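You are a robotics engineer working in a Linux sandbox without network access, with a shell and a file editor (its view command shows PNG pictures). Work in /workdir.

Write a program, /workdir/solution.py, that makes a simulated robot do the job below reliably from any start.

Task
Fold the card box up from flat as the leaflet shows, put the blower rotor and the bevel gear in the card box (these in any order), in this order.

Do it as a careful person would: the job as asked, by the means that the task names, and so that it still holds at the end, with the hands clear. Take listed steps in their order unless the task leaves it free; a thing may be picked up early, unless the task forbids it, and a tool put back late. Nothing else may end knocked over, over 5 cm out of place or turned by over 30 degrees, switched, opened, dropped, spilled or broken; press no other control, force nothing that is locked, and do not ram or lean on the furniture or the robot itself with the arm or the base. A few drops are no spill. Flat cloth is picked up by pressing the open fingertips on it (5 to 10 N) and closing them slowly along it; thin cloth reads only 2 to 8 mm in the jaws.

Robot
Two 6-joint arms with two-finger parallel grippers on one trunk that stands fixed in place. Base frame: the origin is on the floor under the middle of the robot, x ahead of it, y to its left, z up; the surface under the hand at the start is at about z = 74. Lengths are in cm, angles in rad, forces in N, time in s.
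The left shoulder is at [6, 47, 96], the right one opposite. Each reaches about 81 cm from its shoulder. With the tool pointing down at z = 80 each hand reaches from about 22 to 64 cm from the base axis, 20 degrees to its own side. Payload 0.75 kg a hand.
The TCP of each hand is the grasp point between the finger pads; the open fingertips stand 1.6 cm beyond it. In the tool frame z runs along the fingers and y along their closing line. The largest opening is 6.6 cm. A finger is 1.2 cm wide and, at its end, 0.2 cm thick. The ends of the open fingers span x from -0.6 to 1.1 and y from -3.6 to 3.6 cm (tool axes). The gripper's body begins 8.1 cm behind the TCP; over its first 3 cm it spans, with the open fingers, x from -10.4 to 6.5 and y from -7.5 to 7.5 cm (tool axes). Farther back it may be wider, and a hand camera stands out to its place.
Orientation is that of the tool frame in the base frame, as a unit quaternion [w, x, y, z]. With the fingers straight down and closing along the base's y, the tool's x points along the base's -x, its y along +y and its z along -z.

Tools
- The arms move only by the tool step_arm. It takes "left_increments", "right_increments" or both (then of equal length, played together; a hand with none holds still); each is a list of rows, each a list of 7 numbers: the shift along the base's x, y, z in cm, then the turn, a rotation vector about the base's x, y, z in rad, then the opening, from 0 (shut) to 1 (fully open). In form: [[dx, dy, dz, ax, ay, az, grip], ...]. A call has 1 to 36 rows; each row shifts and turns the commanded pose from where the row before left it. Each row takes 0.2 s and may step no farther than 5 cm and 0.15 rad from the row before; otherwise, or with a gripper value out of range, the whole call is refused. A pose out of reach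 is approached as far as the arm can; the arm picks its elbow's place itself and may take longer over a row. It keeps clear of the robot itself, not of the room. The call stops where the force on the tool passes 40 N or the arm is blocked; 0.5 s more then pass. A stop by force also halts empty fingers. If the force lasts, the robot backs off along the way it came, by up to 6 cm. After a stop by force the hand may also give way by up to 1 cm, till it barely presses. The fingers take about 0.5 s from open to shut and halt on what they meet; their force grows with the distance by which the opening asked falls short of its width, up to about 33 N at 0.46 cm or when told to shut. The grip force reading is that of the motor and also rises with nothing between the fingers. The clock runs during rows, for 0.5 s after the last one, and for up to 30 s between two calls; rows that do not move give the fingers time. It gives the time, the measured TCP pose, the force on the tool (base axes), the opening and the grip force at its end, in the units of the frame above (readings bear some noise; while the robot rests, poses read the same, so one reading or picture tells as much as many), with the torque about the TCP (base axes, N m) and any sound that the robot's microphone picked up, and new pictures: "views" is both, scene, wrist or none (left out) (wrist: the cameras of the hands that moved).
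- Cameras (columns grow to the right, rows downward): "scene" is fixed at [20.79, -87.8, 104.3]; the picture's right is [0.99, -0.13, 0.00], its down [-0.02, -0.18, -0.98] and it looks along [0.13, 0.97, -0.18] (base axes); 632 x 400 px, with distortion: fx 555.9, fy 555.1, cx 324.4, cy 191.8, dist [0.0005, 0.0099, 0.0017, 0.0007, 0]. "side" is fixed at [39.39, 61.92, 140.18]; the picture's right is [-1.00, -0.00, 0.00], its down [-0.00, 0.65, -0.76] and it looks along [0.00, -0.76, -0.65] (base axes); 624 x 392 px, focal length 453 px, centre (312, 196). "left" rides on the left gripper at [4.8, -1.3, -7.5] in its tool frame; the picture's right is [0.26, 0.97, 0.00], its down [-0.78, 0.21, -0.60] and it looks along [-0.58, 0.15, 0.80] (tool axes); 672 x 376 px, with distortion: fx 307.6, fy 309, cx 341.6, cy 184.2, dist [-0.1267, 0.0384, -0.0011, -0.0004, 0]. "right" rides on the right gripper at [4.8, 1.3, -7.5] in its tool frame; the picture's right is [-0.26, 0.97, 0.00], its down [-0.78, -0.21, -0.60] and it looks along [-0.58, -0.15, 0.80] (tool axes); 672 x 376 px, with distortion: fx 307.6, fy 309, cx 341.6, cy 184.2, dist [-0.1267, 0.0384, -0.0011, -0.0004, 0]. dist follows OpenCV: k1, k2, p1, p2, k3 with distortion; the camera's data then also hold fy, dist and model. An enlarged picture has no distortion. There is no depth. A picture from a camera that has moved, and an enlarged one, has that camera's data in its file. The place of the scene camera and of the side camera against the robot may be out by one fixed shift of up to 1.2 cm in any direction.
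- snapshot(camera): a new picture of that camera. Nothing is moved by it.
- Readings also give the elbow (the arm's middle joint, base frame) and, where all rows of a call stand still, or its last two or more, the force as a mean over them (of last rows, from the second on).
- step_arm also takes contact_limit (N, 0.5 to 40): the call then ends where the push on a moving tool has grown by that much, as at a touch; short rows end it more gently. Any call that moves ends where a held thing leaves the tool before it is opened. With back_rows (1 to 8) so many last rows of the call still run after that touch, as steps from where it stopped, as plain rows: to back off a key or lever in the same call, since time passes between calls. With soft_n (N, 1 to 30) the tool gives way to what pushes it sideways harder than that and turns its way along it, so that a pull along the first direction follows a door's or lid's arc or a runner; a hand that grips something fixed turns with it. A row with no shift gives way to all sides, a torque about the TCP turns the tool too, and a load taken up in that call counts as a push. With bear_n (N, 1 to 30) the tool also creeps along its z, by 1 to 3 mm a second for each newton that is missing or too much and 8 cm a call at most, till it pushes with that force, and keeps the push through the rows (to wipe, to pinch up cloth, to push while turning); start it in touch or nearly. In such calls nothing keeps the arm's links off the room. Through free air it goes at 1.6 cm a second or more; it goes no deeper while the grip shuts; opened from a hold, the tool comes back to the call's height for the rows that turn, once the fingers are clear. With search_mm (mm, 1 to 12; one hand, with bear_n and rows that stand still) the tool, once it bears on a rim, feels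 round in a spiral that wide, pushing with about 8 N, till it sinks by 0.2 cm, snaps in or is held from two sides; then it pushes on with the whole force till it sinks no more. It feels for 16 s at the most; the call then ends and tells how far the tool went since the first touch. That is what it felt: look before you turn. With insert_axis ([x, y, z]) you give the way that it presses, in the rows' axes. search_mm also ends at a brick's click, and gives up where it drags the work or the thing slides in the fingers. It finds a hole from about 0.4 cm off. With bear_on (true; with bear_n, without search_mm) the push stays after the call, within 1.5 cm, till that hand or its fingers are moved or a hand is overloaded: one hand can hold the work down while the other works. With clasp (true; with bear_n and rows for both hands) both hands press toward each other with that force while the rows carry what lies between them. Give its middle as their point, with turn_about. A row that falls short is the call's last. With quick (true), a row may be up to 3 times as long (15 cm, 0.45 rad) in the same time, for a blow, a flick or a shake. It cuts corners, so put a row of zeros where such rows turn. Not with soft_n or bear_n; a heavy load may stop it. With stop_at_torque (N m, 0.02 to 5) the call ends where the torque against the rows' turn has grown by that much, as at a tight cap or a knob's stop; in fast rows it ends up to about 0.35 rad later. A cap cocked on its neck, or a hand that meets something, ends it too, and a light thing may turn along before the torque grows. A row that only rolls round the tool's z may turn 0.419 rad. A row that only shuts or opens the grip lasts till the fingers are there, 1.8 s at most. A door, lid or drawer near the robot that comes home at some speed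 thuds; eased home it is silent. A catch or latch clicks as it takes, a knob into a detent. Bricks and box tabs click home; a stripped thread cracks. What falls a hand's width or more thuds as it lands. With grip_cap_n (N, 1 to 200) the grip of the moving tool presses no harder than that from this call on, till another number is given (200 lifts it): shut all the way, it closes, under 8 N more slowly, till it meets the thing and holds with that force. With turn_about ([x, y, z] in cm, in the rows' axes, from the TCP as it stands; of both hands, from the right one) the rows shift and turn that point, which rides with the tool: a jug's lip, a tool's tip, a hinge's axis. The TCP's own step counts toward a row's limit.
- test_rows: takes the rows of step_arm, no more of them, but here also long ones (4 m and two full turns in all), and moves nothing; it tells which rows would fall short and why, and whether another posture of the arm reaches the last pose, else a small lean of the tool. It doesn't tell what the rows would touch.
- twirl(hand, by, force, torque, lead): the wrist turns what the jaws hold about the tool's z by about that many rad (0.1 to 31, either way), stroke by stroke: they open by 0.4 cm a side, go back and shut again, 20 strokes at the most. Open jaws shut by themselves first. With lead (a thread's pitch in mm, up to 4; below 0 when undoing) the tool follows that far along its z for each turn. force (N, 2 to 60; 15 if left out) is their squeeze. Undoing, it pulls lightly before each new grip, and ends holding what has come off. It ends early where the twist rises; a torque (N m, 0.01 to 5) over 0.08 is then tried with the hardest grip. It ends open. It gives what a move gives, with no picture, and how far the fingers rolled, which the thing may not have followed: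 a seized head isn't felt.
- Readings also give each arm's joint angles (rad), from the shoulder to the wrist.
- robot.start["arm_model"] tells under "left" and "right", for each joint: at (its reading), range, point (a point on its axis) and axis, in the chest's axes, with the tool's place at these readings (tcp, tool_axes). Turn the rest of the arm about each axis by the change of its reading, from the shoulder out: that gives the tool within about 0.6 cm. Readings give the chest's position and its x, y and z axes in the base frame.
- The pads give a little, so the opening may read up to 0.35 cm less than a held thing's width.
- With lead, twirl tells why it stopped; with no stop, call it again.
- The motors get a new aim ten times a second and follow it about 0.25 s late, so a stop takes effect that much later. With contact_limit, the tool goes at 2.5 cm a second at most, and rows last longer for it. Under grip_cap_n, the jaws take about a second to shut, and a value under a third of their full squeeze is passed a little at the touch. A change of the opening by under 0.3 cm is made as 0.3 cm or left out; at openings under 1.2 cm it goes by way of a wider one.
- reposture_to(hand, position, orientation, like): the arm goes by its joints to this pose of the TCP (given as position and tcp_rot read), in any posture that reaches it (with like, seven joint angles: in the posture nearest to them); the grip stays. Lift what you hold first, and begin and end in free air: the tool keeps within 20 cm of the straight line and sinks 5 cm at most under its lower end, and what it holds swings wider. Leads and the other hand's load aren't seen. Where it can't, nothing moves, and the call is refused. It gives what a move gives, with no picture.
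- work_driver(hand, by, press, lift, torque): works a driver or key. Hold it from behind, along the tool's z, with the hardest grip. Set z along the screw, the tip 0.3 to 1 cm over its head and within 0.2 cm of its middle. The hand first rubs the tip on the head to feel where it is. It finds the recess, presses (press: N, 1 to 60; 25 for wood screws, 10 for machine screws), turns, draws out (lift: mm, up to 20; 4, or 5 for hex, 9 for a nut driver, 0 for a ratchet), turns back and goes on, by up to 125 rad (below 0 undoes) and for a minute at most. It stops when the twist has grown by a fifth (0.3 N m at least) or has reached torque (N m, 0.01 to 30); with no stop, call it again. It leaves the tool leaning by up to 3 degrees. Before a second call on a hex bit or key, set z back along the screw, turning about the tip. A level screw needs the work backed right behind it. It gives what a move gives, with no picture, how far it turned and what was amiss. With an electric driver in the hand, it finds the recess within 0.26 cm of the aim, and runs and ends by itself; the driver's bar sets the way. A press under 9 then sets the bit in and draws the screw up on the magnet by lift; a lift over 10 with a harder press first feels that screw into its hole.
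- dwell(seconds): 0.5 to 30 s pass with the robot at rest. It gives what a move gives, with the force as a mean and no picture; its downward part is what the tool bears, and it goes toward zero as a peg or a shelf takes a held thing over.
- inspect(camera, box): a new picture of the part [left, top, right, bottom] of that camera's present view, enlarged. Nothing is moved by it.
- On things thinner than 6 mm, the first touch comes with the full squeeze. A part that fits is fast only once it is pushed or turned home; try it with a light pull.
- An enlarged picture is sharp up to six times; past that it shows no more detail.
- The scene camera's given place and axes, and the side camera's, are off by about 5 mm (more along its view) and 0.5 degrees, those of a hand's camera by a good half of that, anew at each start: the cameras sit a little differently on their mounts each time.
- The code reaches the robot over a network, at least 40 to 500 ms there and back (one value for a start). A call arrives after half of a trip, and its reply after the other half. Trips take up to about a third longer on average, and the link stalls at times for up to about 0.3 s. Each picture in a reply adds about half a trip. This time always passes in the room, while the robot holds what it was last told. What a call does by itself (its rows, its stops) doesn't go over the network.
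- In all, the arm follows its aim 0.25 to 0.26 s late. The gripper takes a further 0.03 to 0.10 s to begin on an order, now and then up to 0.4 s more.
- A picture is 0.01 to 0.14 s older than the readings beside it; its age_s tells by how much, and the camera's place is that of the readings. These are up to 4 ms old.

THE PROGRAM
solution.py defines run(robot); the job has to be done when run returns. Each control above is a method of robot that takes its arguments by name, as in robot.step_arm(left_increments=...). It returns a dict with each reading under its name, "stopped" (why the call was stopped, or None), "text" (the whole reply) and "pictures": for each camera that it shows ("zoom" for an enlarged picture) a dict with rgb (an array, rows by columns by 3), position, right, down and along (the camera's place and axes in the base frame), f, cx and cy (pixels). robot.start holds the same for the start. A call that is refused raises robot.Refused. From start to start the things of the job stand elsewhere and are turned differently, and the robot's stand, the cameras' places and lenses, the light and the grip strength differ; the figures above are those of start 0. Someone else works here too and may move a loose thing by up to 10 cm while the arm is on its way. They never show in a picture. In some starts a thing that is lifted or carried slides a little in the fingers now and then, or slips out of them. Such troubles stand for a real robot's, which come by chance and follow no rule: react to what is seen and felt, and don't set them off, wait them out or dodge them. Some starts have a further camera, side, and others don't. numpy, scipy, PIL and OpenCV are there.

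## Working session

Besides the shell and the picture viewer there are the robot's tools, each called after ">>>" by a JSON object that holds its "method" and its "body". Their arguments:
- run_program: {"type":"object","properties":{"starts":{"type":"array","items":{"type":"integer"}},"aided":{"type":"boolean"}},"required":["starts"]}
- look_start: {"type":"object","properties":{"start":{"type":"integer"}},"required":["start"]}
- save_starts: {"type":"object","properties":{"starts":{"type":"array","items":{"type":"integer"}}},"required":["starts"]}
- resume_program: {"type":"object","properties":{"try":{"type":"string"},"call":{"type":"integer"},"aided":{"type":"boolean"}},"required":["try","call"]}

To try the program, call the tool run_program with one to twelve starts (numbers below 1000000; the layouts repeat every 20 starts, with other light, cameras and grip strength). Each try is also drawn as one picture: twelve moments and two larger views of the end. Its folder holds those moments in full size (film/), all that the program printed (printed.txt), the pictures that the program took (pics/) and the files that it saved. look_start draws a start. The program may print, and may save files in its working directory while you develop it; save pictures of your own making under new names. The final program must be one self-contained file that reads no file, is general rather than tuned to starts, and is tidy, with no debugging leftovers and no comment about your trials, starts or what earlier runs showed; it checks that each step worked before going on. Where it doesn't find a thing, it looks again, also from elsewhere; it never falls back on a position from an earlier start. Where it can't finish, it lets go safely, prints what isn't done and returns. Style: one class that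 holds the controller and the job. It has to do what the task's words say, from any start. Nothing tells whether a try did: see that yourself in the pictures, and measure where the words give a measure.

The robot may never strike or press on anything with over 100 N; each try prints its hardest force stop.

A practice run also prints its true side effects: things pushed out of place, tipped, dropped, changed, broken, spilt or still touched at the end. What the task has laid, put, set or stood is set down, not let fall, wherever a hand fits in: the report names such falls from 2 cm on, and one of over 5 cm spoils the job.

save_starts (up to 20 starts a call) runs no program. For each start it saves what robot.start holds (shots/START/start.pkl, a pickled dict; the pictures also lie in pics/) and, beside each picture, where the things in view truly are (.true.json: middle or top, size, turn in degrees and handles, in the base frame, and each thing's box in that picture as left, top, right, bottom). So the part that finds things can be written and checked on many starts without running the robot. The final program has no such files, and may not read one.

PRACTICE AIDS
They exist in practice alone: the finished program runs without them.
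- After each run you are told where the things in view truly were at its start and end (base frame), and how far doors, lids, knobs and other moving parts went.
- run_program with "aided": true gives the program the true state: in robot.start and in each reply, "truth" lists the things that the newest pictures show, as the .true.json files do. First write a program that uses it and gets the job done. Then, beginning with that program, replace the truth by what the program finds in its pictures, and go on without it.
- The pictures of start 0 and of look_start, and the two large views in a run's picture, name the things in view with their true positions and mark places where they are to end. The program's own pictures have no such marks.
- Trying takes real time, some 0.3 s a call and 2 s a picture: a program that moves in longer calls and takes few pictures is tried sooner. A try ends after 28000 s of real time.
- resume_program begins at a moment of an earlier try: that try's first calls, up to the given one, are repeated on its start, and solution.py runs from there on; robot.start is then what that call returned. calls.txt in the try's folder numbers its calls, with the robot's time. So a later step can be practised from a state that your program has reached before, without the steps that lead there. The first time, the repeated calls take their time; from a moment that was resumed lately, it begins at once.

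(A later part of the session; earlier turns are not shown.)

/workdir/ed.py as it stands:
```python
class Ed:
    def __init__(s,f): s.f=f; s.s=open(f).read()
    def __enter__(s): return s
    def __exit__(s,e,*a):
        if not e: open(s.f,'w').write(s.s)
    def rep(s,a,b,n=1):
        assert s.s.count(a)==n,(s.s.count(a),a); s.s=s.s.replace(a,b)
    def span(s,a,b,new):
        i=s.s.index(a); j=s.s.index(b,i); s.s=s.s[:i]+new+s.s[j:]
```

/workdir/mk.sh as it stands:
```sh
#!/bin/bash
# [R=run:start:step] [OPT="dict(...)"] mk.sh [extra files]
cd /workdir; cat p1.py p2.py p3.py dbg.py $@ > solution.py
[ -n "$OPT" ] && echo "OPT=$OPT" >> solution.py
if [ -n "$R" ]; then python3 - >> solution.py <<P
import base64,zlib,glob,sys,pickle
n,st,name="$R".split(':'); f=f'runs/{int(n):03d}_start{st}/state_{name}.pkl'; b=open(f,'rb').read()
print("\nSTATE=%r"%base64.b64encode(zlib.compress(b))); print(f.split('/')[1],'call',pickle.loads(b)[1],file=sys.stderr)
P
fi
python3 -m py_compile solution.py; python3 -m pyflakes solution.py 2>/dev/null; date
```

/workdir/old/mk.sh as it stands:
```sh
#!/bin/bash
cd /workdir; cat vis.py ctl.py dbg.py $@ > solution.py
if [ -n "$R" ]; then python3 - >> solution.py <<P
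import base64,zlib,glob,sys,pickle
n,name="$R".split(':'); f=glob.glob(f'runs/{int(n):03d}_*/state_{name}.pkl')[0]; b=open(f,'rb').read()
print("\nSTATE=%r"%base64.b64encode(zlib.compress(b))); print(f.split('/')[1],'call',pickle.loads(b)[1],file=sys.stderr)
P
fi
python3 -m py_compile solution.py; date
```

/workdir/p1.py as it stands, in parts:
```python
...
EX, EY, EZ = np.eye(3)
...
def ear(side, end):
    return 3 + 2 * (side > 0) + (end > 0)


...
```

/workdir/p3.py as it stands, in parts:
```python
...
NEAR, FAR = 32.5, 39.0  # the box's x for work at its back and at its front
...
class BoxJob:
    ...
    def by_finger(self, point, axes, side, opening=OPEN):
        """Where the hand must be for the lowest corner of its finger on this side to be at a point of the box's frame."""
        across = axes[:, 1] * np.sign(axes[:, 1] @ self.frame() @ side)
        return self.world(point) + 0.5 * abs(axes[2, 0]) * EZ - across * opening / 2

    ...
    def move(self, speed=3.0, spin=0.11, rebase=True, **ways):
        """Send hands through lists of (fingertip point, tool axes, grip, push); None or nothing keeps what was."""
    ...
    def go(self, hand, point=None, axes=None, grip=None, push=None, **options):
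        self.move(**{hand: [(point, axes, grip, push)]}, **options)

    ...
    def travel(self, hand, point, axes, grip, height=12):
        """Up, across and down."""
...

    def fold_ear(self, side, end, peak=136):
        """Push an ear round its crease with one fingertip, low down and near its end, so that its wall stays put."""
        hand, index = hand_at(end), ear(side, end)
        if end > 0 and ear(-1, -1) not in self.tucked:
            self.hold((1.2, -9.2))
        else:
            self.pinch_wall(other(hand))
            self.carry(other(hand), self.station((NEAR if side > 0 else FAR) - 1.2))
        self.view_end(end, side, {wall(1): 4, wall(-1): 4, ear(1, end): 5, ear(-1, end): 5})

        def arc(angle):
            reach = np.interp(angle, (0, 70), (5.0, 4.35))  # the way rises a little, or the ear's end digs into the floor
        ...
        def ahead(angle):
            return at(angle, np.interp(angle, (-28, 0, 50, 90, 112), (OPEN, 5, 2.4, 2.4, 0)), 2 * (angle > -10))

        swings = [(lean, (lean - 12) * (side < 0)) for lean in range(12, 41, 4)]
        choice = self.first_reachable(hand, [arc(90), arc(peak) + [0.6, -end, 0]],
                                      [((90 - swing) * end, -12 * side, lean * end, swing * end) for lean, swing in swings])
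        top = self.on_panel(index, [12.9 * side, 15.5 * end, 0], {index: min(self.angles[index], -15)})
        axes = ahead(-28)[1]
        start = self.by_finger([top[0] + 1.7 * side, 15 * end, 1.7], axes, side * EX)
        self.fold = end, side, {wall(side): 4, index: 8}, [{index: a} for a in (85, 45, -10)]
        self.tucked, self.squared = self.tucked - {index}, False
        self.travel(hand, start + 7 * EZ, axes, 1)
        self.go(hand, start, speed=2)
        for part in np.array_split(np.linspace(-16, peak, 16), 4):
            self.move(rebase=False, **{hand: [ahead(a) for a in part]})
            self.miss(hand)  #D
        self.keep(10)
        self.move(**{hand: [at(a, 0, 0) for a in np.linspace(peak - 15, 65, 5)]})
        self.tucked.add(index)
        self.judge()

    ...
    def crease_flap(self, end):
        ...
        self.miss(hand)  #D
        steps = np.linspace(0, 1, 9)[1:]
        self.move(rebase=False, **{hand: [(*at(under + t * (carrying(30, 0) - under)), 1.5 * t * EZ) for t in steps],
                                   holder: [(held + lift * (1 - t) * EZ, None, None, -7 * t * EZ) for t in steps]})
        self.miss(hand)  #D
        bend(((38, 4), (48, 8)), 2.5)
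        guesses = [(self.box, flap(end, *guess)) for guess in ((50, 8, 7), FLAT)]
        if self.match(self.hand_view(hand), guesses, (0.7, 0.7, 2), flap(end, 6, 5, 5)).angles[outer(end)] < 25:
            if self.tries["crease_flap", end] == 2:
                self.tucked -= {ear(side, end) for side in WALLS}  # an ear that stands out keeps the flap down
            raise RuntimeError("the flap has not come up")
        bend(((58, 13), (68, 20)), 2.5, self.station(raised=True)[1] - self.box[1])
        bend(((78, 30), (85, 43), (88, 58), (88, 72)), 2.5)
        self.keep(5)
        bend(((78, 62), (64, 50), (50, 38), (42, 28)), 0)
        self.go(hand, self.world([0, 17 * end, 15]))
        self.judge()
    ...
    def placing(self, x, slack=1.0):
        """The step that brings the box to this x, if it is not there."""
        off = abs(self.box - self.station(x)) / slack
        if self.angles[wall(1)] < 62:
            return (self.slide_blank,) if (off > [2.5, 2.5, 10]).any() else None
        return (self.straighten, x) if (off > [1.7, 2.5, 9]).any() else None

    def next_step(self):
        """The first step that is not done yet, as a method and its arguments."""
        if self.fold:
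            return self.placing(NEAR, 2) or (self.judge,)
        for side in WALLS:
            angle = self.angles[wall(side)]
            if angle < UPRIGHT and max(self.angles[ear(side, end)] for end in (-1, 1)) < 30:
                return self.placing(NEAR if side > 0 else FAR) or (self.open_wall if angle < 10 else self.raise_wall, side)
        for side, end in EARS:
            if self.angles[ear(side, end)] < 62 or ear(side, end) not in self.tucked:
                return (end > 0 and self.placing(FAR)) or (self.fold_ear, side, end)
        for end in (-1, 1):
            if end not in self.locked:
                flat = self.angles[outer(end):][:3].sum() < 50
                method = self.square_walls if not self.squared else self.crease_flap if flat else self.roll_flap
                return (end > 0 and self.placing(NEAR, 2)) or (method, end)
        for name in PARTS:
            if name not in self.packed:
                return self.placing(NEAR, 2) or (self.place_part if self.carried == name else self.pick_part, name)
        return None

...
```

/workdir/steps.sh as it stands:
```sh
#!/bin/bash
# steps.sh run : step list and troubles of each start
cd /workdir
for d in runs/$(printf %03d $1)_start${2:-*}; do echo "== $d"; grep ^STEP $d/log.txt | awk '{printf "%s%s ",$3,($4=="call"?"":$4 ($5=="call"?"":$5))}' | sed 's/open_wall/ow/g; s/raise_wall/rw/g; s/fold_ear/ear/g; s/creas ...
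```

>>> {"method": "resume_program", "body": {"try": "083_start18", "call": 349, "aided": true}}

```text
start 18: the program ran to its end; ended at 827 s after 114 calls; force stops 1, the hardest at 40 N; side effects: tee tub was pushed out of place; picture: runs/084_start18/film.png
truly, at the start (base frame, cm): card box middle [36.0, 7.2, 74.1], turned -59.0 degrees; blower rotor middle [32.6, -25.8, 75.7], turned -79.0 degrees; card box inside top [36.4, 7.4, 74.3], turned -59.0 degrees; bevel gear middle [40.5, -24.3, 75.6], turned -79.0 degrees; card box left outer wall middle [28.8, 19.2, 74.1], turned to 0.0 degrees (shut 90.0, open 0.0); card box back wall middle [44.4, 12.3, 74.1], turned to 0.0 degrees (shut 90.0, open 0.0); card box front wall middle [27.6, 2.1, 74.1], turned to 0.0 degrees (shut 90.0, open 0.0); card box left wall top middle [27.0, 22.2, 74.1], turned to 0.0 degrees (shut 90.0, open 0.0); card box left back ear middle [37.4, 23.7, 74.1], turned to 0.0 degrees (shut 90.0, open 0.0); card box left front ear middle [20.8, 13.8, 74.1], turned to 0.0 degrees (shut 90.0, open 0.0); card box left inner wall middle [25.2, 25.1, 74.1], turned to 0.0 degrees (shut 90.0, open 0.0); card box right front ear middle [34.7, -9.3, 74.1], turned to 0.0 degrees (shut 90.0, open 0.0); order tray middle [36.5, -25.1, 74.6], turned -79.0 degrees; card box right outer wall middle [43.2, -4.8, 74.1], turned to 0.0 degrees (shut 90.0, open 0.0); card box right back ear middle [51.3, 0.6, 74.1], turned to 0.0 degrees (shut 90.0, open 0.0); card box right wall top middle [45.0, -7.8, 74.1], turned to 0.0 degrees (shut 90.0, open 0.0)
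truly, at the end (base frame, cm): card box middle [32.3, 7.0, 74.2], turned -91.0 degrees; blower rotor middle [32.6, -25.8, 75.7], turned -79.0 degrees; card box inside top [32.7, 7.0, 74.3], turned -91.0 degrees; bevel gear middle [40.5, -24.3, 75.6], turned -79.0 degrees; card box left front ear middle [28.5, 17.9, 77.4], turned to 84.0 degrees (shut 90.0, open 0.0); card box left inner wall middle [32.6, 27.6, 75.8], turned to 0.0 degrees (shut 90.0, open 0.0); card box left back ear middle [37.2, 19.7, 77.2], turned to 40.8 degrees (shut 90.0, open 0.0); card box left wall top middle [32.6, 24.5, 74.3], turned to 25.3 degrees (shut 90.0, open 0.0); order tray middle [36.5, -25.1, 74.6], turned -79.0 degrees; card box left outer wall middle [32.5, 21.0, 74.2], turned to -0.0 degrees (shut 90.0, open 0.0); card box right wall top middle [32.2, -3.5, 80.5], turned to 87.9 degrees (shut 90.0, open 0.0); card box front wall middle [25.4, 7.1, 77.3], turned to 85.0 degrees (shut 90.0, open 0.0); card box back wall middle [39.0, 6.9, 77.3], turned to 88.9 degrees (shut 90.0, open 0.0); card box right outer wall middle [32.2, -3.8, 77.3], turned to 89.5 degrees (shut 90.0, open 0.0); card box right front ear middle [28.2, -3.4, 77.4], turned to 89.5 degrees (shut 90.0, open 0.0); card box right inner wall middle [32.2, -3.1, 77.4], turned to 91.4 degrees (shut 90.0, open 0.0)
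truly, parts that move: card box left outer wall turns from 90 (shut) to 0 (open) degrees: 0 at the start, -4.1 to 5.2 on the way, -0 at the end; card box back wall turns from 90 (shut) to 0 (open) degrees: 0 at the start, 0 to 147 on the way, 88.9 at the end; card box front wall turns from 90 (shut) to 0 (open) degrees: 0 at the start, 0 to 140.1 on the way, 85 at the end; card box left wall top turns from 90 (shut) to 0 (open) degrees: 0 at the start, 0 to 41.9 on the way, 25.3 at the end; card box left back ear turns from 90 (shut) to 0 (open) degrees: 0 at the start, -27.9 to 78.8 on the way, 40.8 at the end; card box left front ear turns from 90 (shut) to 0 (open) degrees: 0 at the start, -10.9 to 142.2 on the way, 84 at the end; card box left inner wall turns from 90 (shut) to 0 (open) degrees: 0 at the start, -0.9 to 13.8 on the way, 0 at the end; card box right front ear turns from 90 (shut) to 0 (open) degrees: 0 at the start, -10.9 to 147.7 on the way, 89.5 at the end
Not done: the box is not fully folded; the blower rotor is not in the box; the bevel gear is not in the box (the flap has not come up).
```

```bash
cd /workdir && grep -v "^   m" runs/084_start18/log.txt | cut -c1-200 | head -50; sed -n 1,60p p1.py
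```

```text
STEP 25 crease_flap 1 call 349 t598 | F85 B88 rf90 lf84 rb90 lb41 Ro90 Rt88 Ri91 Lt25 Li-1 box[32.5  6.3  1. ] t0
 axes right (-90, 1, -18)
 look67 r 12+137/78 box [-0.1 -0.4 -0.3] dz 0.16 w [ 0.8  3.9 -3.2] F83 B87 rf90 lf83 rb90 lb85 Ro93 Rt85 Ri95 Lo6 Lt6 Li5
 pinched t609 r [ 7.  -3.3  3.4] F [-5. -7.  2.] op 0.2/28 | F85 B88 rf90 lf84 rb90 lb41 Ro90 Rt88 Ri91 Lt25 Li-1 box[32.8  6.4  1. ] t0
 carried t610 r [ 7.  -3.3  3.3] F [ 3.  4. 12.] op 0.2/28 | F85 B89 rf90 lf84 rb90 lb41 Ro90 Rt88 Ri91 Lt25 Li-1 box[32.7  6.4  1. ] t0
 look68 l 15+129/92 box [-0.4 -0.7 -1.9] dz 0.09 w [-1.2  3.3 -0. ] F83 B87 rf90 lf81 rb90 lb85 Ro93 Rt85 Ri95 Lo6 Lt7 Li6
 look69 l 15+85/64 box [-1.1  0.1 -1.3] dz 0.01 w [-1.2  2.5 -0.1] F83 B87 rf90 lf81 rb90 lb85 Ro93 Rt85 Ri95 Lo6 Lt7 Li6
 lifted t620 r [ 7.9 -4.   4.5] F [ 1. -0. -4.] op 0.2/28 | F85 B89 rf90 lf84 rb90 lb41 Ro90 Rt88 Ri91 Lo1 Lt25 Li-1 box[32.7  6.2  1. ] t1
 look70 l 15+78/44 23+72/39 box [-1.   0.3 -1.4] dz 0.06 w [-1.3  2.7 -0. ] F83 B87 rf90 lf81 rb90 lb85 Ro93 Rt85 Ri95 Lo-1 Lt-1 Li-1
FAILED RuntimeError('the flap has not come up') ['crease_flap:1093'] F85 B89 rf90 lf84 rb90 lb41 Ro90 Rt88 Ri91 Lt25 box[32.3  5.9  1. ] t0
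 pic 71
STEP 26 survey  call 367 t627 | F85 B89 rf90 lf84 rb90 lb41 Ro90 Rt88 Ri91 Lt25 box[32.3  5.9  1. ] t0
 look72 l 35+116/81 35+121/79 35+122/79 box [ 0.4 -0.4  0.8] dz 0.18 w [-1.6  1.8 -0.1] F80 B87 rf90 lf81 rb90 lb85 Ro93 Rt85 Ri95 Lo18 Lt3
 look73 l 35+156/120 39+156/126 49+162/96 box [-0.2 -1.1  0.2] dz 0.02 w [-0.8  2.4 -0. ] F83 B87 rf90 lf81 rb90 lb85 Ro93 Rt85 Ri95 Lo18 Lt3
 look74 r 32+172/85 box [-0.2 -1.1  0.2] dz 0.32 w [-0.2  3.9 -2.4] F83 B87 rf90 lf81 rb90 lb85 Ro93 Rt85 Ri95 Lo18 Lt3
 look75 r 44+114/36 box [-0.2 -1.1  0.2] dz 0.17 w [ 1.3  3.3 -3.1] F83 B87 rf90 lf81 rb90 lb85 Ro93 Rt85 Ri95 Lo18 Lt3
 part blower rotor 0.93 [ 31.91 -26.79  74.  ] [32.6, -25.8, 75.7]
 part bevel gear 0.87 [ 39.51 -25.44  74.  ] [40.5, -24.3, 75.6]
STEP 27 judge  call 375 t639 | F85 B89 rf90 lf84 rb90 lb41 Ro90 Rt88 Ri91 Lt25 box[32.3  6.   1. ] t0
 look76 l 14+134/95 17+141/89 18+141/80 box [-0.5 -0.8 -1.6] dz 0.07 w [-1.5  3.1  0. ] F83 B87 rf90 lf80 rb90 lb85 Ro93 Rt85 Ri95 Lo6 Lt6 Li5
STEP 28 crease_flap 1 call 377 t653 | F85 B89 rf90 lf84 rb90 lb41 Ro90 Rt88 Ri91 Lt25 box[32.3  6.   1. ] t0
 axes right (-90, 1, -18)
 look77 r 11+138/76 box [-0.3 -0.6  0.6] dz 0.28 w [ 0.6  3.7 -2.5] F84 B88 rf90 lf80 rb90 lb85 Ro93 Rt85 Ri95 Lo6 Lt6 Li5
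 pinched t664 r [ 6.7 -3.3  3.4] F [-5. -7.  3.] op 0.2/28 | F85 B89 rf90 lf84 rb90 lb41 Ro90 Rt88 Ri91 Lt25 box[32.1  6.   1. ] t0
 carried t667 r [ 6.9 -3.3  3.4] F [-4. -6.  8.] op 0.2/27 | F85 B89 rf90 lf84 rb90 lb41 Ro90 Rt88 Ri91 Lt25 box[32.7  7.6 -1. ] t0
 look78 l 14+138/92 box [-0.5 -0.7 -1.4] dz 0.01 w [-1.2  3.5  0.1] F84 B88 rf90 lf80 rb90 lb85 Ro93 Rt85 Ri95 Lo5 Lt8 Li7
 look79 l 16+89/65 box [-1.1  0.2 -0.6] dz 0.01 w [-1.4  2.5 -0. ] F84 B88 rf90 lf80 rb90 lb85 Ro93 Rt85 Ri95 Lo5 Lt8 Li7
 lifted t677 r [ 7.8 -4.   4.5] F [ 1.  0. -3.] op 0.2/28 | F85 B89 rf90 lf84 rb90 lb41 Ro90 Rt88 Ri91 Lt25 box[32.7  7.3 -1. ] t0
 look80 l 12+78/46 21+77/36 box [-0.9  0.2 -1.1] dz -0.02 w [-1.6  2.2  0. ] F84 B88 rf90 lf80 rb90 lb85 Ro93 Rt85 Ri95
FAILED RuntimeError('the flap has not come up') ['crease_flap:1093'] F85 B89 rf90 lf84 rb90 lb41 Ro90 Rt88 Ri91 Lt25 Li-1 box[32.1  7.3  0. ] t0
 pic 81
STEP 29 survey  call 396 t684 | F85 B89 rf90 lf84 rb90 lb41 Ro90 Rt88 Ri91 Lt25 Li-1 box[32.1  7.3  0. ] t0
 look82 l 30+120/87 31+120/88 330+86/58 box [ 0.1 -0.4  0.4] dz -0.15 w [-1.1  2.7  0. ] F81 B86 rf90 lf80 rb90 lb85 Ro93 Rt85 Ri95
 look83 l 22+139/137 46+154/114 82+155/110 box [ 0.2 -1.1  0.1] dz 0.07 w [-0.7  1.7  0. ] F81 B88 rf90 lf80 rb90 lb85 Ro93 Rt85 Ri95 Lo50 Lt24 Li3
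 look84 r 29+172/80 box [ 0.2 -1.1  0.1] dz 0.39 w [ 0.   3.1 -2.2] F81 B88 rf90 lf80 rb90 lb85 Ro93 Rt85 Ri95 Lo50 Lt24 Li3
 look85 r 34+74/37 box [ 0.2 -1.1  0.1] dz 0.31 w [ 1.6  2.  -2.6] F81 B88 rf90 lf80 rb90 lb85 Ro93 Rt85 Ri95 Lo50 Lt24 Li3
 part blower rotor 0.93 [ 31.99 -27.    74.  ] [32.6, -25.8, 75.7]
 part bevel gear 0.86 [ 39.61 -25.55  74.  ] [40.5, -24.3, 75.6]
STEP 30 judge  call 404 t696 | F85 B89 rf90 lf84 rb90 lb41 Ro90 Rt88 Ri91 Lt25 Li-1 box[32.1  7.4  0. ] t0
 look86 l 14+134/91 16+140/91 85+128/59 box [ 0.  -0.8 -1.4] dz 0.14 w [-1.5  2.2  0. ] F81 B88 rf90 lf80 rb90 lb85 Ro93 Rt85 Ri95 Lo6 Lt6 Li5
STEP 31 crease_flap 1 call 406 t710 | F85 B89 rf90 lf84 rb90 lb41 Ro90 Rt88 Ri91 Lt25 Li-1 box[32.1  7.4  0. ] t0
 axes right (-90, 1, -18)
 look87 r 12+132/77 box [ 0.  -0.5  0.5] dz 0.35 w [ 0.8  3.1 -2.3] F82 B89 rf90 lf80 rb90 lb85 Ro93 Rt85 Ri95 Lo6 Lt6 Li5
 pinched t721 r [ 6.9 -3.2  3.4] F [-5. -7.  1.] op 0.2/28 | F85 B89 rf90 lf84 rb90 lb41 Ro90 Rt88 Ri91 Lt25 Li-1 box[32.4  7.5 -1. ] t0
 carried t722 r [ 6.9 -3.2  3.4] F [-3. -6.  8.] op 0.2/28 | F85 B89 rf90 lf84 rb90 lb41 Ro90 Rt88 Ri91 Lt25 Li-1 box[32.4  7.5 -1. ] t0
 look88 l 16+135/90 box [-0.2 -0.7 -1.3] dz -0.01 w [-1.2  2.5  0.1] F82 B89 rf90 lf80 rb90 lb85 Ro93 Rt85 Ri95 Lo5 Lt7 Li6
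 look89 l 15+92/73 box [-0.8  0.2 -0.6] dz 0.02 w [-1.2  1.3  0.1] F82 B89 rf90 lf80 rb90 lb85 Ro93 Rt85 Ri95 Lo5 Lt7 Li6
 lifted t732 r [ 7.6 -3.9  5.1] F [ 3.  4. -3.] op 0.2/28 | F85 B89 rf90 lf84 rb90 lb41 Ro90 Rt88 Ri91 Lt25 Li-0 box[32.4  7.3 -1. ] t0
 look90 l 12+76/53 25+69/45 box [-0.6  0.2 -0.9] dz 0.00 w [-1.3  1.5  0. ] F82 B89 rf90 lf80 rb90 lb85 Ro93 Rt85 Ri95
FAILED RuntimeError('the flap has not come up') ['crease_flap:1093'] F85 B89 rf90 lf84 rb90 lb41 Ro90 Rt88 Ri91 Lt25 box[31.9  7.1  0. ] t1
"""Fold a card box up from its flat blank, then put the blower rotor and the bevel gear in it.

The hands' cameras are matched against a model of the blank, which gives the box's pose, the angle of every
crease and the hands' own errors. The next step is always chosen from what was last seen.
Lengths are in cm, forces in N and angles in degrees.
"""
import collections
import copy
import itertools
import math
from types import SimpleNamespace

import cv2
import numpy as np
from scipy.ndimage import map_coordinates
from scipy.spatial.transform import Rotation

TABLE, TABLE_EDGE = 74.0, 25.0
HALF_CARD = 0.15
TIP = np.array([0.37, 0.0, 1.6])
OPEN = 6.6
HANDS = ("left", "right")
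EX, EY, EZ = np.eye(3)


def sin(degrees):
    return math.sin(math.radians(degrees))


def cos(degrees):
    return math.cos(math.radians(degrees))


def turn(axis, degrees):
    return Rotation.from_rotvec(np.multiply(axis, math.radians(degrees))).as_matrix()


def rotvec(matrix):
    return Rotation.from_matrix(matrix).as_rotvec()


def from_rotvec(vector):
    return Rotation.from_rotvec(vector).as_matrix()


def from_quaternion(q):
    return Rotation.from_quat([q[1], q[2], q[3], q[0]]).as_matrix()


def unit(v):
    v = np.asarray(v, float)
    return v / np.maximum(np.linalg.norm(v, axis=-1, keepdims=True), 1e-9)


# ---- The blank. Its frame: x across, y along, z up from the table. ----

def wall(side):
    return 1 + (side > 0)
```

```bash
cd /workdir && python3 - <<'P'
from ed import Ed
with Ed('p3.py') as e:
    e.rep('if self.tries["crease_flap", end] == 2:','if self.tries["crease_flap", end] % 2 == 0:')
P
R=83:18:25 OPT="dict(maxfail=6,maxrep=4,tmax=1500,tucked={3,4,5,6},tries=collections.Counter({('crease_flap',1):1}))" ./mk.sh
```

```text
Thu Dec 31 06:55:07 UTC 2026083_start18 call 349
```

>>> {"method": "resume_program", "body": {"try": "083_start18", "call": 349, "aided": true}}

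```text
start 18: the program ran to its end; ended at 911 s after 164 calls; force stops 4, the hardest at 44 N; side effects: tee tub was pushed out of place; picture: runs/085_start18/film.png
truly, at the start (base frame, cm): card box middle [36.0, 7.2, 74.1], turned -59.0 degrees; blower rotor middle [32.6, -25.8, 75.7], turned -79.0 degrees; card box inside top [36.4, 7.4, 74.3], turned -59.0 degrees; bevel gear middle [40.5, -24.3, 75.6], turned -79.0 degrees; card box left outer wall middle [28.8, 19.2, 74.1], turned to 0.0 degrees (shut 90.0, open 0.0); card box back wall middle [44.4, 12.3, 74.1], turned to 0.0 degrees (shut 90.0, open 0.0); card box front wall middle [27.6, 2.1, 74.1], turned to 0.0 degrees (shut 90.0, open 0.0); card box left wall top middle [27.0, 22.2, 74.1], turned to 0.0 degrees (shut 90.0, open 0.0); card box left back ear middle [37.4, 23.7, 74.1], turned to 0.0 degrees (shut 90.0, open 0.0); card box left front ear middle [20.8, 13.8, 74.1], turned to 0.0 degrees (shut 90.0, open 0.0); card box left inner wall middle [25.2, 25.1, 74.1], turned to 0.0 degrees (shut 90.0, open 0.0); card box right front ear middle [34.7, -9.3, 74.1], turned to 0.0 degrees (shut 90.0, open 0.0); order tray middle [36.5, -25.1, 74.6], turned -79.0 degrees; card box right outer wall middle [43.2, -4.8, 74.1], turned to 0.0 degrees (shut 90.0, open 0.0); card box right back ear middle [51.3, 0.6, 74.1], turned to 0.0 degrees (shut 90.0, open 0.0); card box right wall top middle [45.0, -7.8, 74.1], turned to 0.0 degrees (shut 90.0, open 0.0)
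truly, at the end (base frame, cm): card box middle [31.9, 7.0, 74.1], turned -92.0 degrees; blower rotor middle [32.6, -25.8, 75.7], turned -79.0 degrees; card box inside top [32.3, 7.0, 74.3], turned -92.0 degrees; bevel gear middle [40.5, -24.3, 75.6], turned -79.0 degrees; card box right wall top middle [31.5, -3.5, 80.5], turned to 87.9 degrees (shut 90.0, open 0.0); card box front wall middle [24.9, 7.3, 77.3], turned to 85.0 degrees (shut 90.0, open 0.0); card box right front ear middle [27.5, -3.3, 77.4], turned to 89.5 degrees (shut 90.0, open 0.0); card box right inner wall middle [31.5, -3.1, 77.4], turned to 91.4 degrees (shut 90.0, open 0.0); card box right outer wall middle [31.4, -3.8, 77.3], turned to 89.6 degrees (shut 90.0, open 0.0); card box back wall middle [38.4, 6.8, 77.3], turned to 91.2 degrees (shut 90.0, open 0.0); card box left front ear middle [28.3, 17.8, 77.4], turned to 87.5 degrees (shut 90.0, open 0.0); order tray middle [36.5, -25.1, 74.6], turned -79.0 degrees; card box left back ear middle [37.0, 19.6, 77.1], turned to 41.0 degrees (shut 90.0, open 0.0); card box left outer wall middle [32.4, 21.0, 74.2], turned to 0.1 degrees (shut 90.0, open 0.0); card box left wall top middle [32.5, 24.5, 74.3], turned to 25.0 degrees (shut 90.0, open 0.0); folded teal t-shirt middle [52.2, -40.0, 79.2], turned -90.0 degrees
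truly, parts that move: card box left outer wall turns from 90 (shut) to 0 (open) degrees: 0 at the start, 0 to 3.4 on the way, 0.1 at the end; card box back wall turns from 90 (shut) to 0 (open) degrees: 0 at the start, 0 to 91.2 on the way, 91.2 at the end; card box front wall turns from 90 (shut) to 0 (open) degrees: 0 at the start, 0 to 85 on the way, 85 at the end; card box left wall top turns from 90 (shut) to 0 (open) degrees: 0 at the start, 0 to 41.8 on the way, 25 at the end; card box left back ear turns from 90 (shut) to 0 (open) degrees: 0 at the start, 0 to 42.9 on the way, 41 at the end; card box left front ear turns from 90 (shut) to 0 (open) degrees: 0 at the start, 0 to 148 on the way, 87.5 at the end; card box left inner wall turns from 90 (shut) to 0 (open) degrees: 0 at the start, -0.9 to 5.4 on the way, 0.1 at the end; card box right front ear turns from 90 (shut) to 0 (open) degrees: 0 at the start, 0 to 89.5 on the way, 89.5 at the end
```

```bash
cd /workdir; ./steps.sh 85; sed -n '/^STEP 28/,/^STEP 34/p' runs/085_start18/log.txt | cut -c1-200 | head -60
```

```text
== runs/085_start18
cf1 survey judge st39.0 ear-11 ear11 survey judge st39.0 ear11 survey judge st39.0 ear11 survey judge st39.0 ear11 survey judge 
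FAILED RuntimeError('the flap has not come up') ['crease_flap:1093'] F85 B89 rf90 lf84 rb90 lb41 Ro90 Rt88 Ri91 Lt25 box[32.3  5.9  1. ] t0
  # ['stops so far: 2, the hardest at 41 N', 'stopped in row 4 (left hand): the force on the tool passed its limit at 41 N (the readings are from after the stop); the commanded pose is now the measured one']
FAILED RuntimeError('a move was stopped') ['fold_ear:1036', 'go:654', 'move:646'] F85 B91 rf90 lf88 rb90 lb42 Ro90 Rt88 Ri91 Lt25 box[31.6  7.   0. ] t0
  # ['stops so far: 3, the hardest at 41 N', 'stopped in row 4 (left hand): the force on the tool passed its limit at 40 N (the readings are from after the stop); the commanded pose is now the measured one']
FAILED RuntimeError('a move was stopped') ['fold_ear:1036', 'go:654', 'move:646'] F85 B91 rf90 lf88 rb90 lb43 Ro90 Rt88 Ri91 Lt25 box[32.1  7.4 -2. ] t0
  # ['stops so far: 4, the hardest at 44 N', 'stopped in row 4 (left hand): the force on the tool passed its limit at 44 N (the readings are from after the stop); the commanded pose is now the measured one']
FAILED RuntimeError('a move was stopped') ['fold_ear:1036', 'go:654', 'move:646'] F85 B91 rf90 lf88 rb90 lb43 Ro90 Rt88 Ri91 Lt25 box[32.   7.4 -3. ] t0
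  # ['stops so far: 5, the hardest at 44 N', 'stopped in row 4 (left hand): the force on the tool passed its limit at 43 N (the readings are from after the stop); the commanded pose is now the measured one']
FAILED RuntimeError('a move was stopped') ['fold_ear:1036', 'go:654', 'move:646'] F85 B91 rf90 lf88 rb90 lb42 Ro90 Rt88 Ri91 Lt25 box[31.9  7.1 -3. ] t0
stop
STEP 28 straighten 39.0 call 377 t652 | F85 B89 rf90 lf84 rb90 lb41 Ro90 Rt88 Ri91 Lt25 box[32.3  6.   1. ] t0
 axes left (90, 1, 18)
 look77 l 11+97/98 box [-0.3 -0.5 -1.3] dz 0.04 w [-1.1  3.2  0. ] F81 B89 rf90 lf85 rb90 lb85 Ro93 Rt85 Ri95 Lo6 Lt6 Li5
 pinched t659 l [7.  3.3 3.3] F [-4.  4.  2.] op 0.2/28 | F85 B89 rf90 lf84 rb90 lb41 Ro90 Rt88 Ri91 Lt25 box[32.6  5.9  1. ] t0
 carried t662 l [6.8 3.6 3.2] F [-2. -0.  7.] op 0.2/28 | F85 B89 rf90 lf84 rb90 lb41 Ro90 Rt88 Ri91 Lt25 box[39.5  7.6  2. ] t0
 look78 l 15+112/93 box [-0.1 -0.6 -1.3] dz 0.10 w [-1.3  2.8 -0. ] F81 B89 rf90 lf85 rb90 lb85 Ro93 Rt85 Ri95 Lo6 Lt6 Li5
STEP 29 fold_ear -1 1 call 386 t666 | F85 B89 rf90 lf84 rb90 lb41 Ro90 Rt88 Ri91 Lt25 box[39.5  7.6  2. ] t0
 axes right (-90, 1, -18)
 look79 r 13+125/77 box [ 0.1 -0.3 -0.5] dz 0.26 w [ 0.9  3.4 -2.5] F82 B90 rf90 lf85 rb90 lb85 Ro93 Rt85 Ri95 Lo6 Lt6 Li5
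 pinched t677 r [ 7.  -3.1  3.5] F [-2. -3.  2.] op 0.2/27 | F85 B89 rf90 lf84 rb90 lb41 Ro90 Rt88 Ri91 Lt25 box[39.7  7.6  2. ] t0
 carried t679 r [ 7.3 -3.6  3.5] F [4. 4. 5.] op 0.2/28 | F85 B90 rf90 lf84 rb90 lb41 Ro90 Rt88 Ri91 Lt25 box[38.5  7.  -1. ] t0
 look80 l 15+120/78 box [-0.3 -0.5 -1.1] dz 0.06 w [-0.8  3.   0.1] F82 B89 rf90 lf86 rb90 lb85 Ro93 Rt85 Ri95 Lo6 Lt6 Li5
 axes left (90, 12, 12, 0)
   m[0.8 -0.3 0.6] [-3 2 1] [-2.7 14.5 2.7] H[0.2 -0.6 0.0] [3 3 5] [6.7 -3.5 3.5] F85 B90 rf90 lf84 rb90 lb41 Ro90 Rt88 Ri91 Lt25 box[38.4  6.9 -1. ] t0
   m[0.3 -0.4 0.6] [-4 1 2] [-1.7 12.3 2.7] H[0.2 -0.6 0.0] [3 3 6] [6.7 -3.5 3.5] F85 B90 rf90 lf84 rb90 lb41 Ro90 Rt88 Ri91 Lt25 box[38.4  6.9 -1. ] t0
   m[0.0 -0.5 0.5] [-3 4 1] [-1.5 9.3 2.6] H[0.2 -0.6 0.0] [4 3 6] [6.7 -3.5 3.5] F85 B90 rf90 lf111 rb90 lb41 Ro90 Rt88 Ri91 Lt25 box[38.4  6.9 -1. ] t0
   m[-0.4 -0.3 0.4] [-3 5 2] [-4.1 6.7 2.5] H[0.2 -0.6 0.0] [3 2 5] [6.7 -3.5 3.5] F85 B90 rf90 lf148 rb90 lb41 Ro90 Rt88 Ri91 Lt25 box[38.4  6.9 -1. ] t0
 look81 l 15+117/75 16+128/70 40+130/61 box [-0.2 -0.5 -0.7] dz 0.07 w [-0.8  2.9  0.1] F82 B89 rf90 lf86 rb90 lb85 Ro93 Rt85 Ri95 Lo6 Lt6 Li5
STEP 30 fold_ear 1 1 call 405 t707 | F85 B90 rf90 lf88 rb90 lb41 Ro90 Rt88 Ri91 Lt25 box[38.3  6.8 -1. ] t0
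 carried t712 r [ 7.  -3.4  3.5] F [1. 1. 6.] op 0.2/28 | F85 B90 rf90 lf88 rb90 lb41 Ro90 Rt88 Ri91 Lt25 box[31.6  7.1  0. ] t0
 look82 l 13+115/100 box [-0.2 -0.5 -0.9] dz 0.00 w [-0.9  3.   0.1] F82 B90 rf90 lf86 rb90 lb85 Ro93 Rt85 Ri95 Lo6 Lt6 Li5
 axes left (90, -12, 12, 0)
  # ['stops so far: 2, the hardest at 41 N', 'stopped in row 4 (left hand): the force on the tool passed its limit at 41 N (the readings are from after the stop); the commanded pose is now the measure
    ~r n7 d[-6.1  1.   1.4] max1.3 F[ 7.  7. -0.] push[0. 0. 0.] at[ 7.2 -3.2  3.5]
    ~r n2 d[-0.5 -0.8 -1.5] max0.7 F[1. 1. 6.] push[ 0.  0. -7.] at[ 7.  -3.4  3.5]
    ~l n4 d[-1.2  0.7 -0.6] max1.2 F[ 5. -4. -1.] push[0. 0. 0.] at[ 3.1  8.  16.8]
    ~l n6 d[ 4.1  6.7 -8.4] max3.2 F[ 0. -1.  1.] push[0. 0. 0.] at[ 6.6 15.   9.1]
    ~l n4 d[-0.  -0.1 -6.9] max1.7 F[-2.  1.  3.] push[0. 0. 0.] at[ 6.4 14.9  4.5]
FAILED RuntimeError('a move was stopped') ['fold_ear:1036', 'go:654', 'move:646'] F85 B91 rf90 lf88 rb90 lb42 Ro90 Rt88 Ri91 Lt25 box[31.6  7.   0. ] t0
 pic 83
STEP 31 survey  call 412 t718 | F85 B91 rf90 lf88 rb90 lb42 Ro90 Rt88 Ri91 Lt25 box[31.6  7.   0. ] t0
 look84 l 21+107/95 18+118/98 21+124/96 box [ 0.1 -1.   0.1] dz -0.00 w [-2.6  2.6  0. ] F81 B88 rf90 lf86 rb90 lb85 Ro93 Rt85 Ri95 Lo6 Lt6 Li5
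 look85 l 22+144/129 19+151/131 22+160/129 box [-0.4 -0.7 -0.2] dz 0.06 w [-0.2  2.8  0.1] F83 B89 rf90 lf85 rb90 lb85 Ro92 Rt85 Ri95 Lo6 Lt6 Li5
 look86 r 26+156/77 box [-0.4 -0.7 -0.2] dz 0.36 w [ 0.7  4.1 -2.3] F83 B89 rf90 lf85 rb90 lb85 Ro92 Rt85 Ri95 Lo6 Lt6 Li5
 look87 r 39+77/35 box [-0.4 -0.7 -0.2] dz 0.29 w [ 1.9  2.7 -2.4] F83 B89 rf90 lf85 rb90 lb85 Ro92 Rt85 Ri95 Lo6 Lt6 Li5
 part blower rotor 0.93 [ 31.99 -26.76  74.  ] [32.6, -25.8, 75.7]
 part bevel gear 0.86 [ 39.62 -25.32  74.  ] [40.5, -24.3, 75.6]
STEP 32 judge  call 420 t729 | F85 B91 rf90 lf88 rb90 lb41 Ro90 Rt88 Ri91 Lt25 box[31.5  7.   1. ] t0
 look88 l 13+114/103 13+117/101 13+122/102 box [-0.4 -0.4 -1.9] dz -0.10 w [-0.5  3.1  0.1] F83 B91 rf90 lf85 rb90 lb85 Ro92 Rt85 Ri95 Lo6 Lt6 Li5
STEP 33 straighten 39.0 call 422 t743 | F85 B91 rf90 lf88 rb90 lb41 Ro90 Rt88 Ri91 Lt25 box[31.5  7.   1. ] t0
 axes left (90, 1, 18)
 look89 l 11+95/105 box [-0.3 -0.4 -1.7] dz -0.09 w [-0.6  3.2  0.1] F82 B91 rf90 lf85 rb90 lb85 Ro92 Rt85 Ri95 Lo6 Lt6 Li5
 pinched t749 l [7.  3.4 3.3] F [-4.  4.  2.] op 0.2/28 | F85 B91 rf90 lf88 rb90 lb41 Ro90 Rt88 Ri91 Lt25 box[31.9  6.9  1. ] t1
 carried t753 l [7.  3.4 3.3] F [-4.  1.  6.] op 0.2/28 | F85 B91 rf90 lf88 rb90 lb41 Ro90 Rt88 Ri91 Lt25 box[39.7  7.3  2. ] t1
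 look90 l 16+121/91 box [-0.3 -0.4 -1.4] dz -0.06 w [-0.8  3.2  0.1] F82 B91 rf90 lf85 rb90 lb85 Ro92 Rt85 Ri95 Lo6 Lt6 Li5
STEP 34 fold_ear 1 1 call 431 t757 | F85 B91 rf90 lf88 rb90 lb41 Ro90 Rt88 Ri91 Lt25 box[39.7  7.3  2. ] t0
```

```bash
cd /workdir && python3 - <<'P'
from ed import Ed
with Ed('p3.py') as e:
    e.rep('''        start = self.by_finger([top[0] + 1.7 * side, 15 * end, 1.7], axes, side * EX)
''','''        beyond, beside = (self.by_finger([top[0] + 1.5 * side, y * end, 1.7], axes, side * EX) for y in (18.3, 15.5))
''')
    e.rep('''        self.travel(hand, start + 7 * EZ, axes, 1)
        self.go(hand, start, speed=2)
''','''        self.travel(hand, beyond + 5 * EZ, axes, 1)
        self.move(speed=2, **{hand: [(beyond,), (beside,)]})
''')
    e.rep('''return (end > 0 and self.placing(FAR)) or (self.fold_ear, side, end)''','''return (self.pressable(end) and self.placing(FAR)) or (self.fold_ear, side, end)''')
    e.rep('''        if end > 0 and ear(-1, -1) not in self.tucked:''','''        if self.pressable(end):''')
    e.rep('''    def fold_ear(self''','''    def pressable(self, end):
        """Whether the hand at the other end can hold the box by pressing on its floor."""
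        return end > 0 and ear(-1, -1) not in self.tucked

    def fold_ear(self''')
P
R=83:18:25 OPT="dict(maxfail=6,maxrep=4,tmax=1500,tucked={3,4,5,6},tries=collections.Counter({('crease_flap',1):1}))" ./mk.sh
```

```text
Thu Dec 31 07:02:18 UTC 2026083_start18 call 349
```

>>> {"method": "resume_program", "body": {"try": "083_start18", "call": 349, "aided": true}}

```text
start 18: the program ran to its end; ended at 879 s after 152 calls; force stops 0; side effects: tee tub was pushed out of place; picture: runs/086_start18/film.png
truly, at the start (base frame, cm): card box middle [36.0, 7.2, 74.1], turned -59.0 degrees; blower rotor middle [32.6, -25.8, 75.7], turned -79.0 degrees; card box inside top [36.4, 7.4, 74.3], turned -59.0 degrees; bevel gear middle [40.5, -24.3, 75.6], turned -79.0 degrees; card box left outer wall middle [28.8, 19.2, 74.1], turned to 0.0 degrees (shut 90.0, open 0.0); card box back wall middle [44.4, 12.3, 74.1], turned to 0.0 degrees (shut 90.0, open 0.0); card box front wall middle [27.6, 2.1, 74.1], turned to 0.0 degrees (shut 90.0, open 0.0); card box left wall top middle [27.0, 22.2, 74.1], turned to 0.0 degrees (shut 90.0, open 0.0); card box left back ear middle [37.4, 23.7, 74.1], turned to 0.0 degrees (shut 90.0, open 0.0); card box left front ear middle [20.8, 13.8, 74.1], turned to 0.0 degrees (shut 90.0, open 0.0); card box left inner wall middle [25.2, 25.1, 74.1], turned to 0.0 degrees (shut 90.0, open 0.0); card box right front ear middle [34.7, -9.3, 74.1], turned to 0.0 degrees (shut 90.0, open 0.0); order tray middle [36.5, -25.1, 74.6], turned -79.0 degrees; card box right outer wall middle [43.2, -4.8, 74.1], turned to 0.0 degrees (shut 90.0, open 0.0); card box right back ear middle [51.3, 0.6, 74.1], turned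 to 0.0 degrees (shut 90.0, open 0.0); card box right wall top middle [45.0, -7.8, 74.1], turned to 0.0 degrees (shut 90.0, open 0.0)
truly, at the end (base frame, cm): card box middle [31.3, 6.5, 74.1], turned -89.0 degrees; blower rotor middle [31.4, 7.9, 75.6], turned -76.0 degrees; card box inside top [31.7, 6.5, 74.3], turned -89.0 degrees; bevel gear middle [31.3, 2.4, 75.5], turned -80.0 degrees; card box left wall top middle [31.1, 17.0, 80.5], turned to 88.6 degrees (shut 90.0, open 0.0); card box left outer wall middle [31.1, 17.3, 77.3], turned to 89.6 degrees (shut 90.0, open 0.0); card box left inner wall middle [31.1, 16.6, 77.4], turned to 90.7 degrees (shut 90.0, open 0.0); card box left front ear middle [27.5, 16.9, 77.1], turned to 89.6 degrees (shut 90.0, open 0.0); card box left back ear middle [34.8, 17.1, 77.2], turned to 89.6 degrees (shut 90.0, open 0.0); order tray middle [37.8, -24.9, 74.6], turned -78.0 degrees; card box right wall top middle [31.4, -4.0, 80.5], turned to 87.9 degrees (shut 90.0, open 0.0); card box front wall middle [24.7, 6.4, 77.3], turned to 91.2 degrees (shut 90.0, open 0.0); card box back wall middle [37.9, 6.6, 77.3], turned to 89.2 degrees (shut 90.0, open 0.0); card box right outer wall middle [31.4, -4.4, 77.3], turned to 89.6 degrees (shut 90.0, open 0.0); card box right inner wall middle [31.4, -3.7, 77.4], turned to 91.4 degrees (shut 90.0, open 0.0); folded teal t-shirt middle [52.2, -40.0, 79.2], turned -90.0 degrees
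truly, parts that move: card box left outer wall turns from 90 (shut) to 0 (open) degrees: 0 at the start, 0 to 90.3 on the way, 89.6 at the end; card box back wall turns from 90 (shut) to 0 (open) degrees: 0 at the start, 0 to 90.2 on the way, 89.2 at the end; card box front wall turns from 90 (shut) to 0 (open) degrees: 0 at the start, 0 to 91.2 on the way, 91.2 at the end; card box left wall top turns from 90 (shut) to 0 (open) degrees: 0 at the start, 0 to 98.4 on the way, 88.6 at the end; card box left back ear turns from 90 (shut) to 0 (open) degrees: 0 at the start, 0 to 154.4 on the way, 89.6 at the end; card box left front ear turns from 90 (shut) to 0 (open) degrees: 0 at the start, 0 to 150.6 on the way, 89.6 at the end; card box left inner wall turns from 90 (shut) to 0 (open) degrees: 0 at the start, -0.9 to 110.2 on the way, 90.7 at the end; card box right front ear turns from 90 (shut) to 0 (open) degrees: 0 at the start, 0 to 89.6 on the way, 89.6 at the end
The box is folded and both parts are in it.
```

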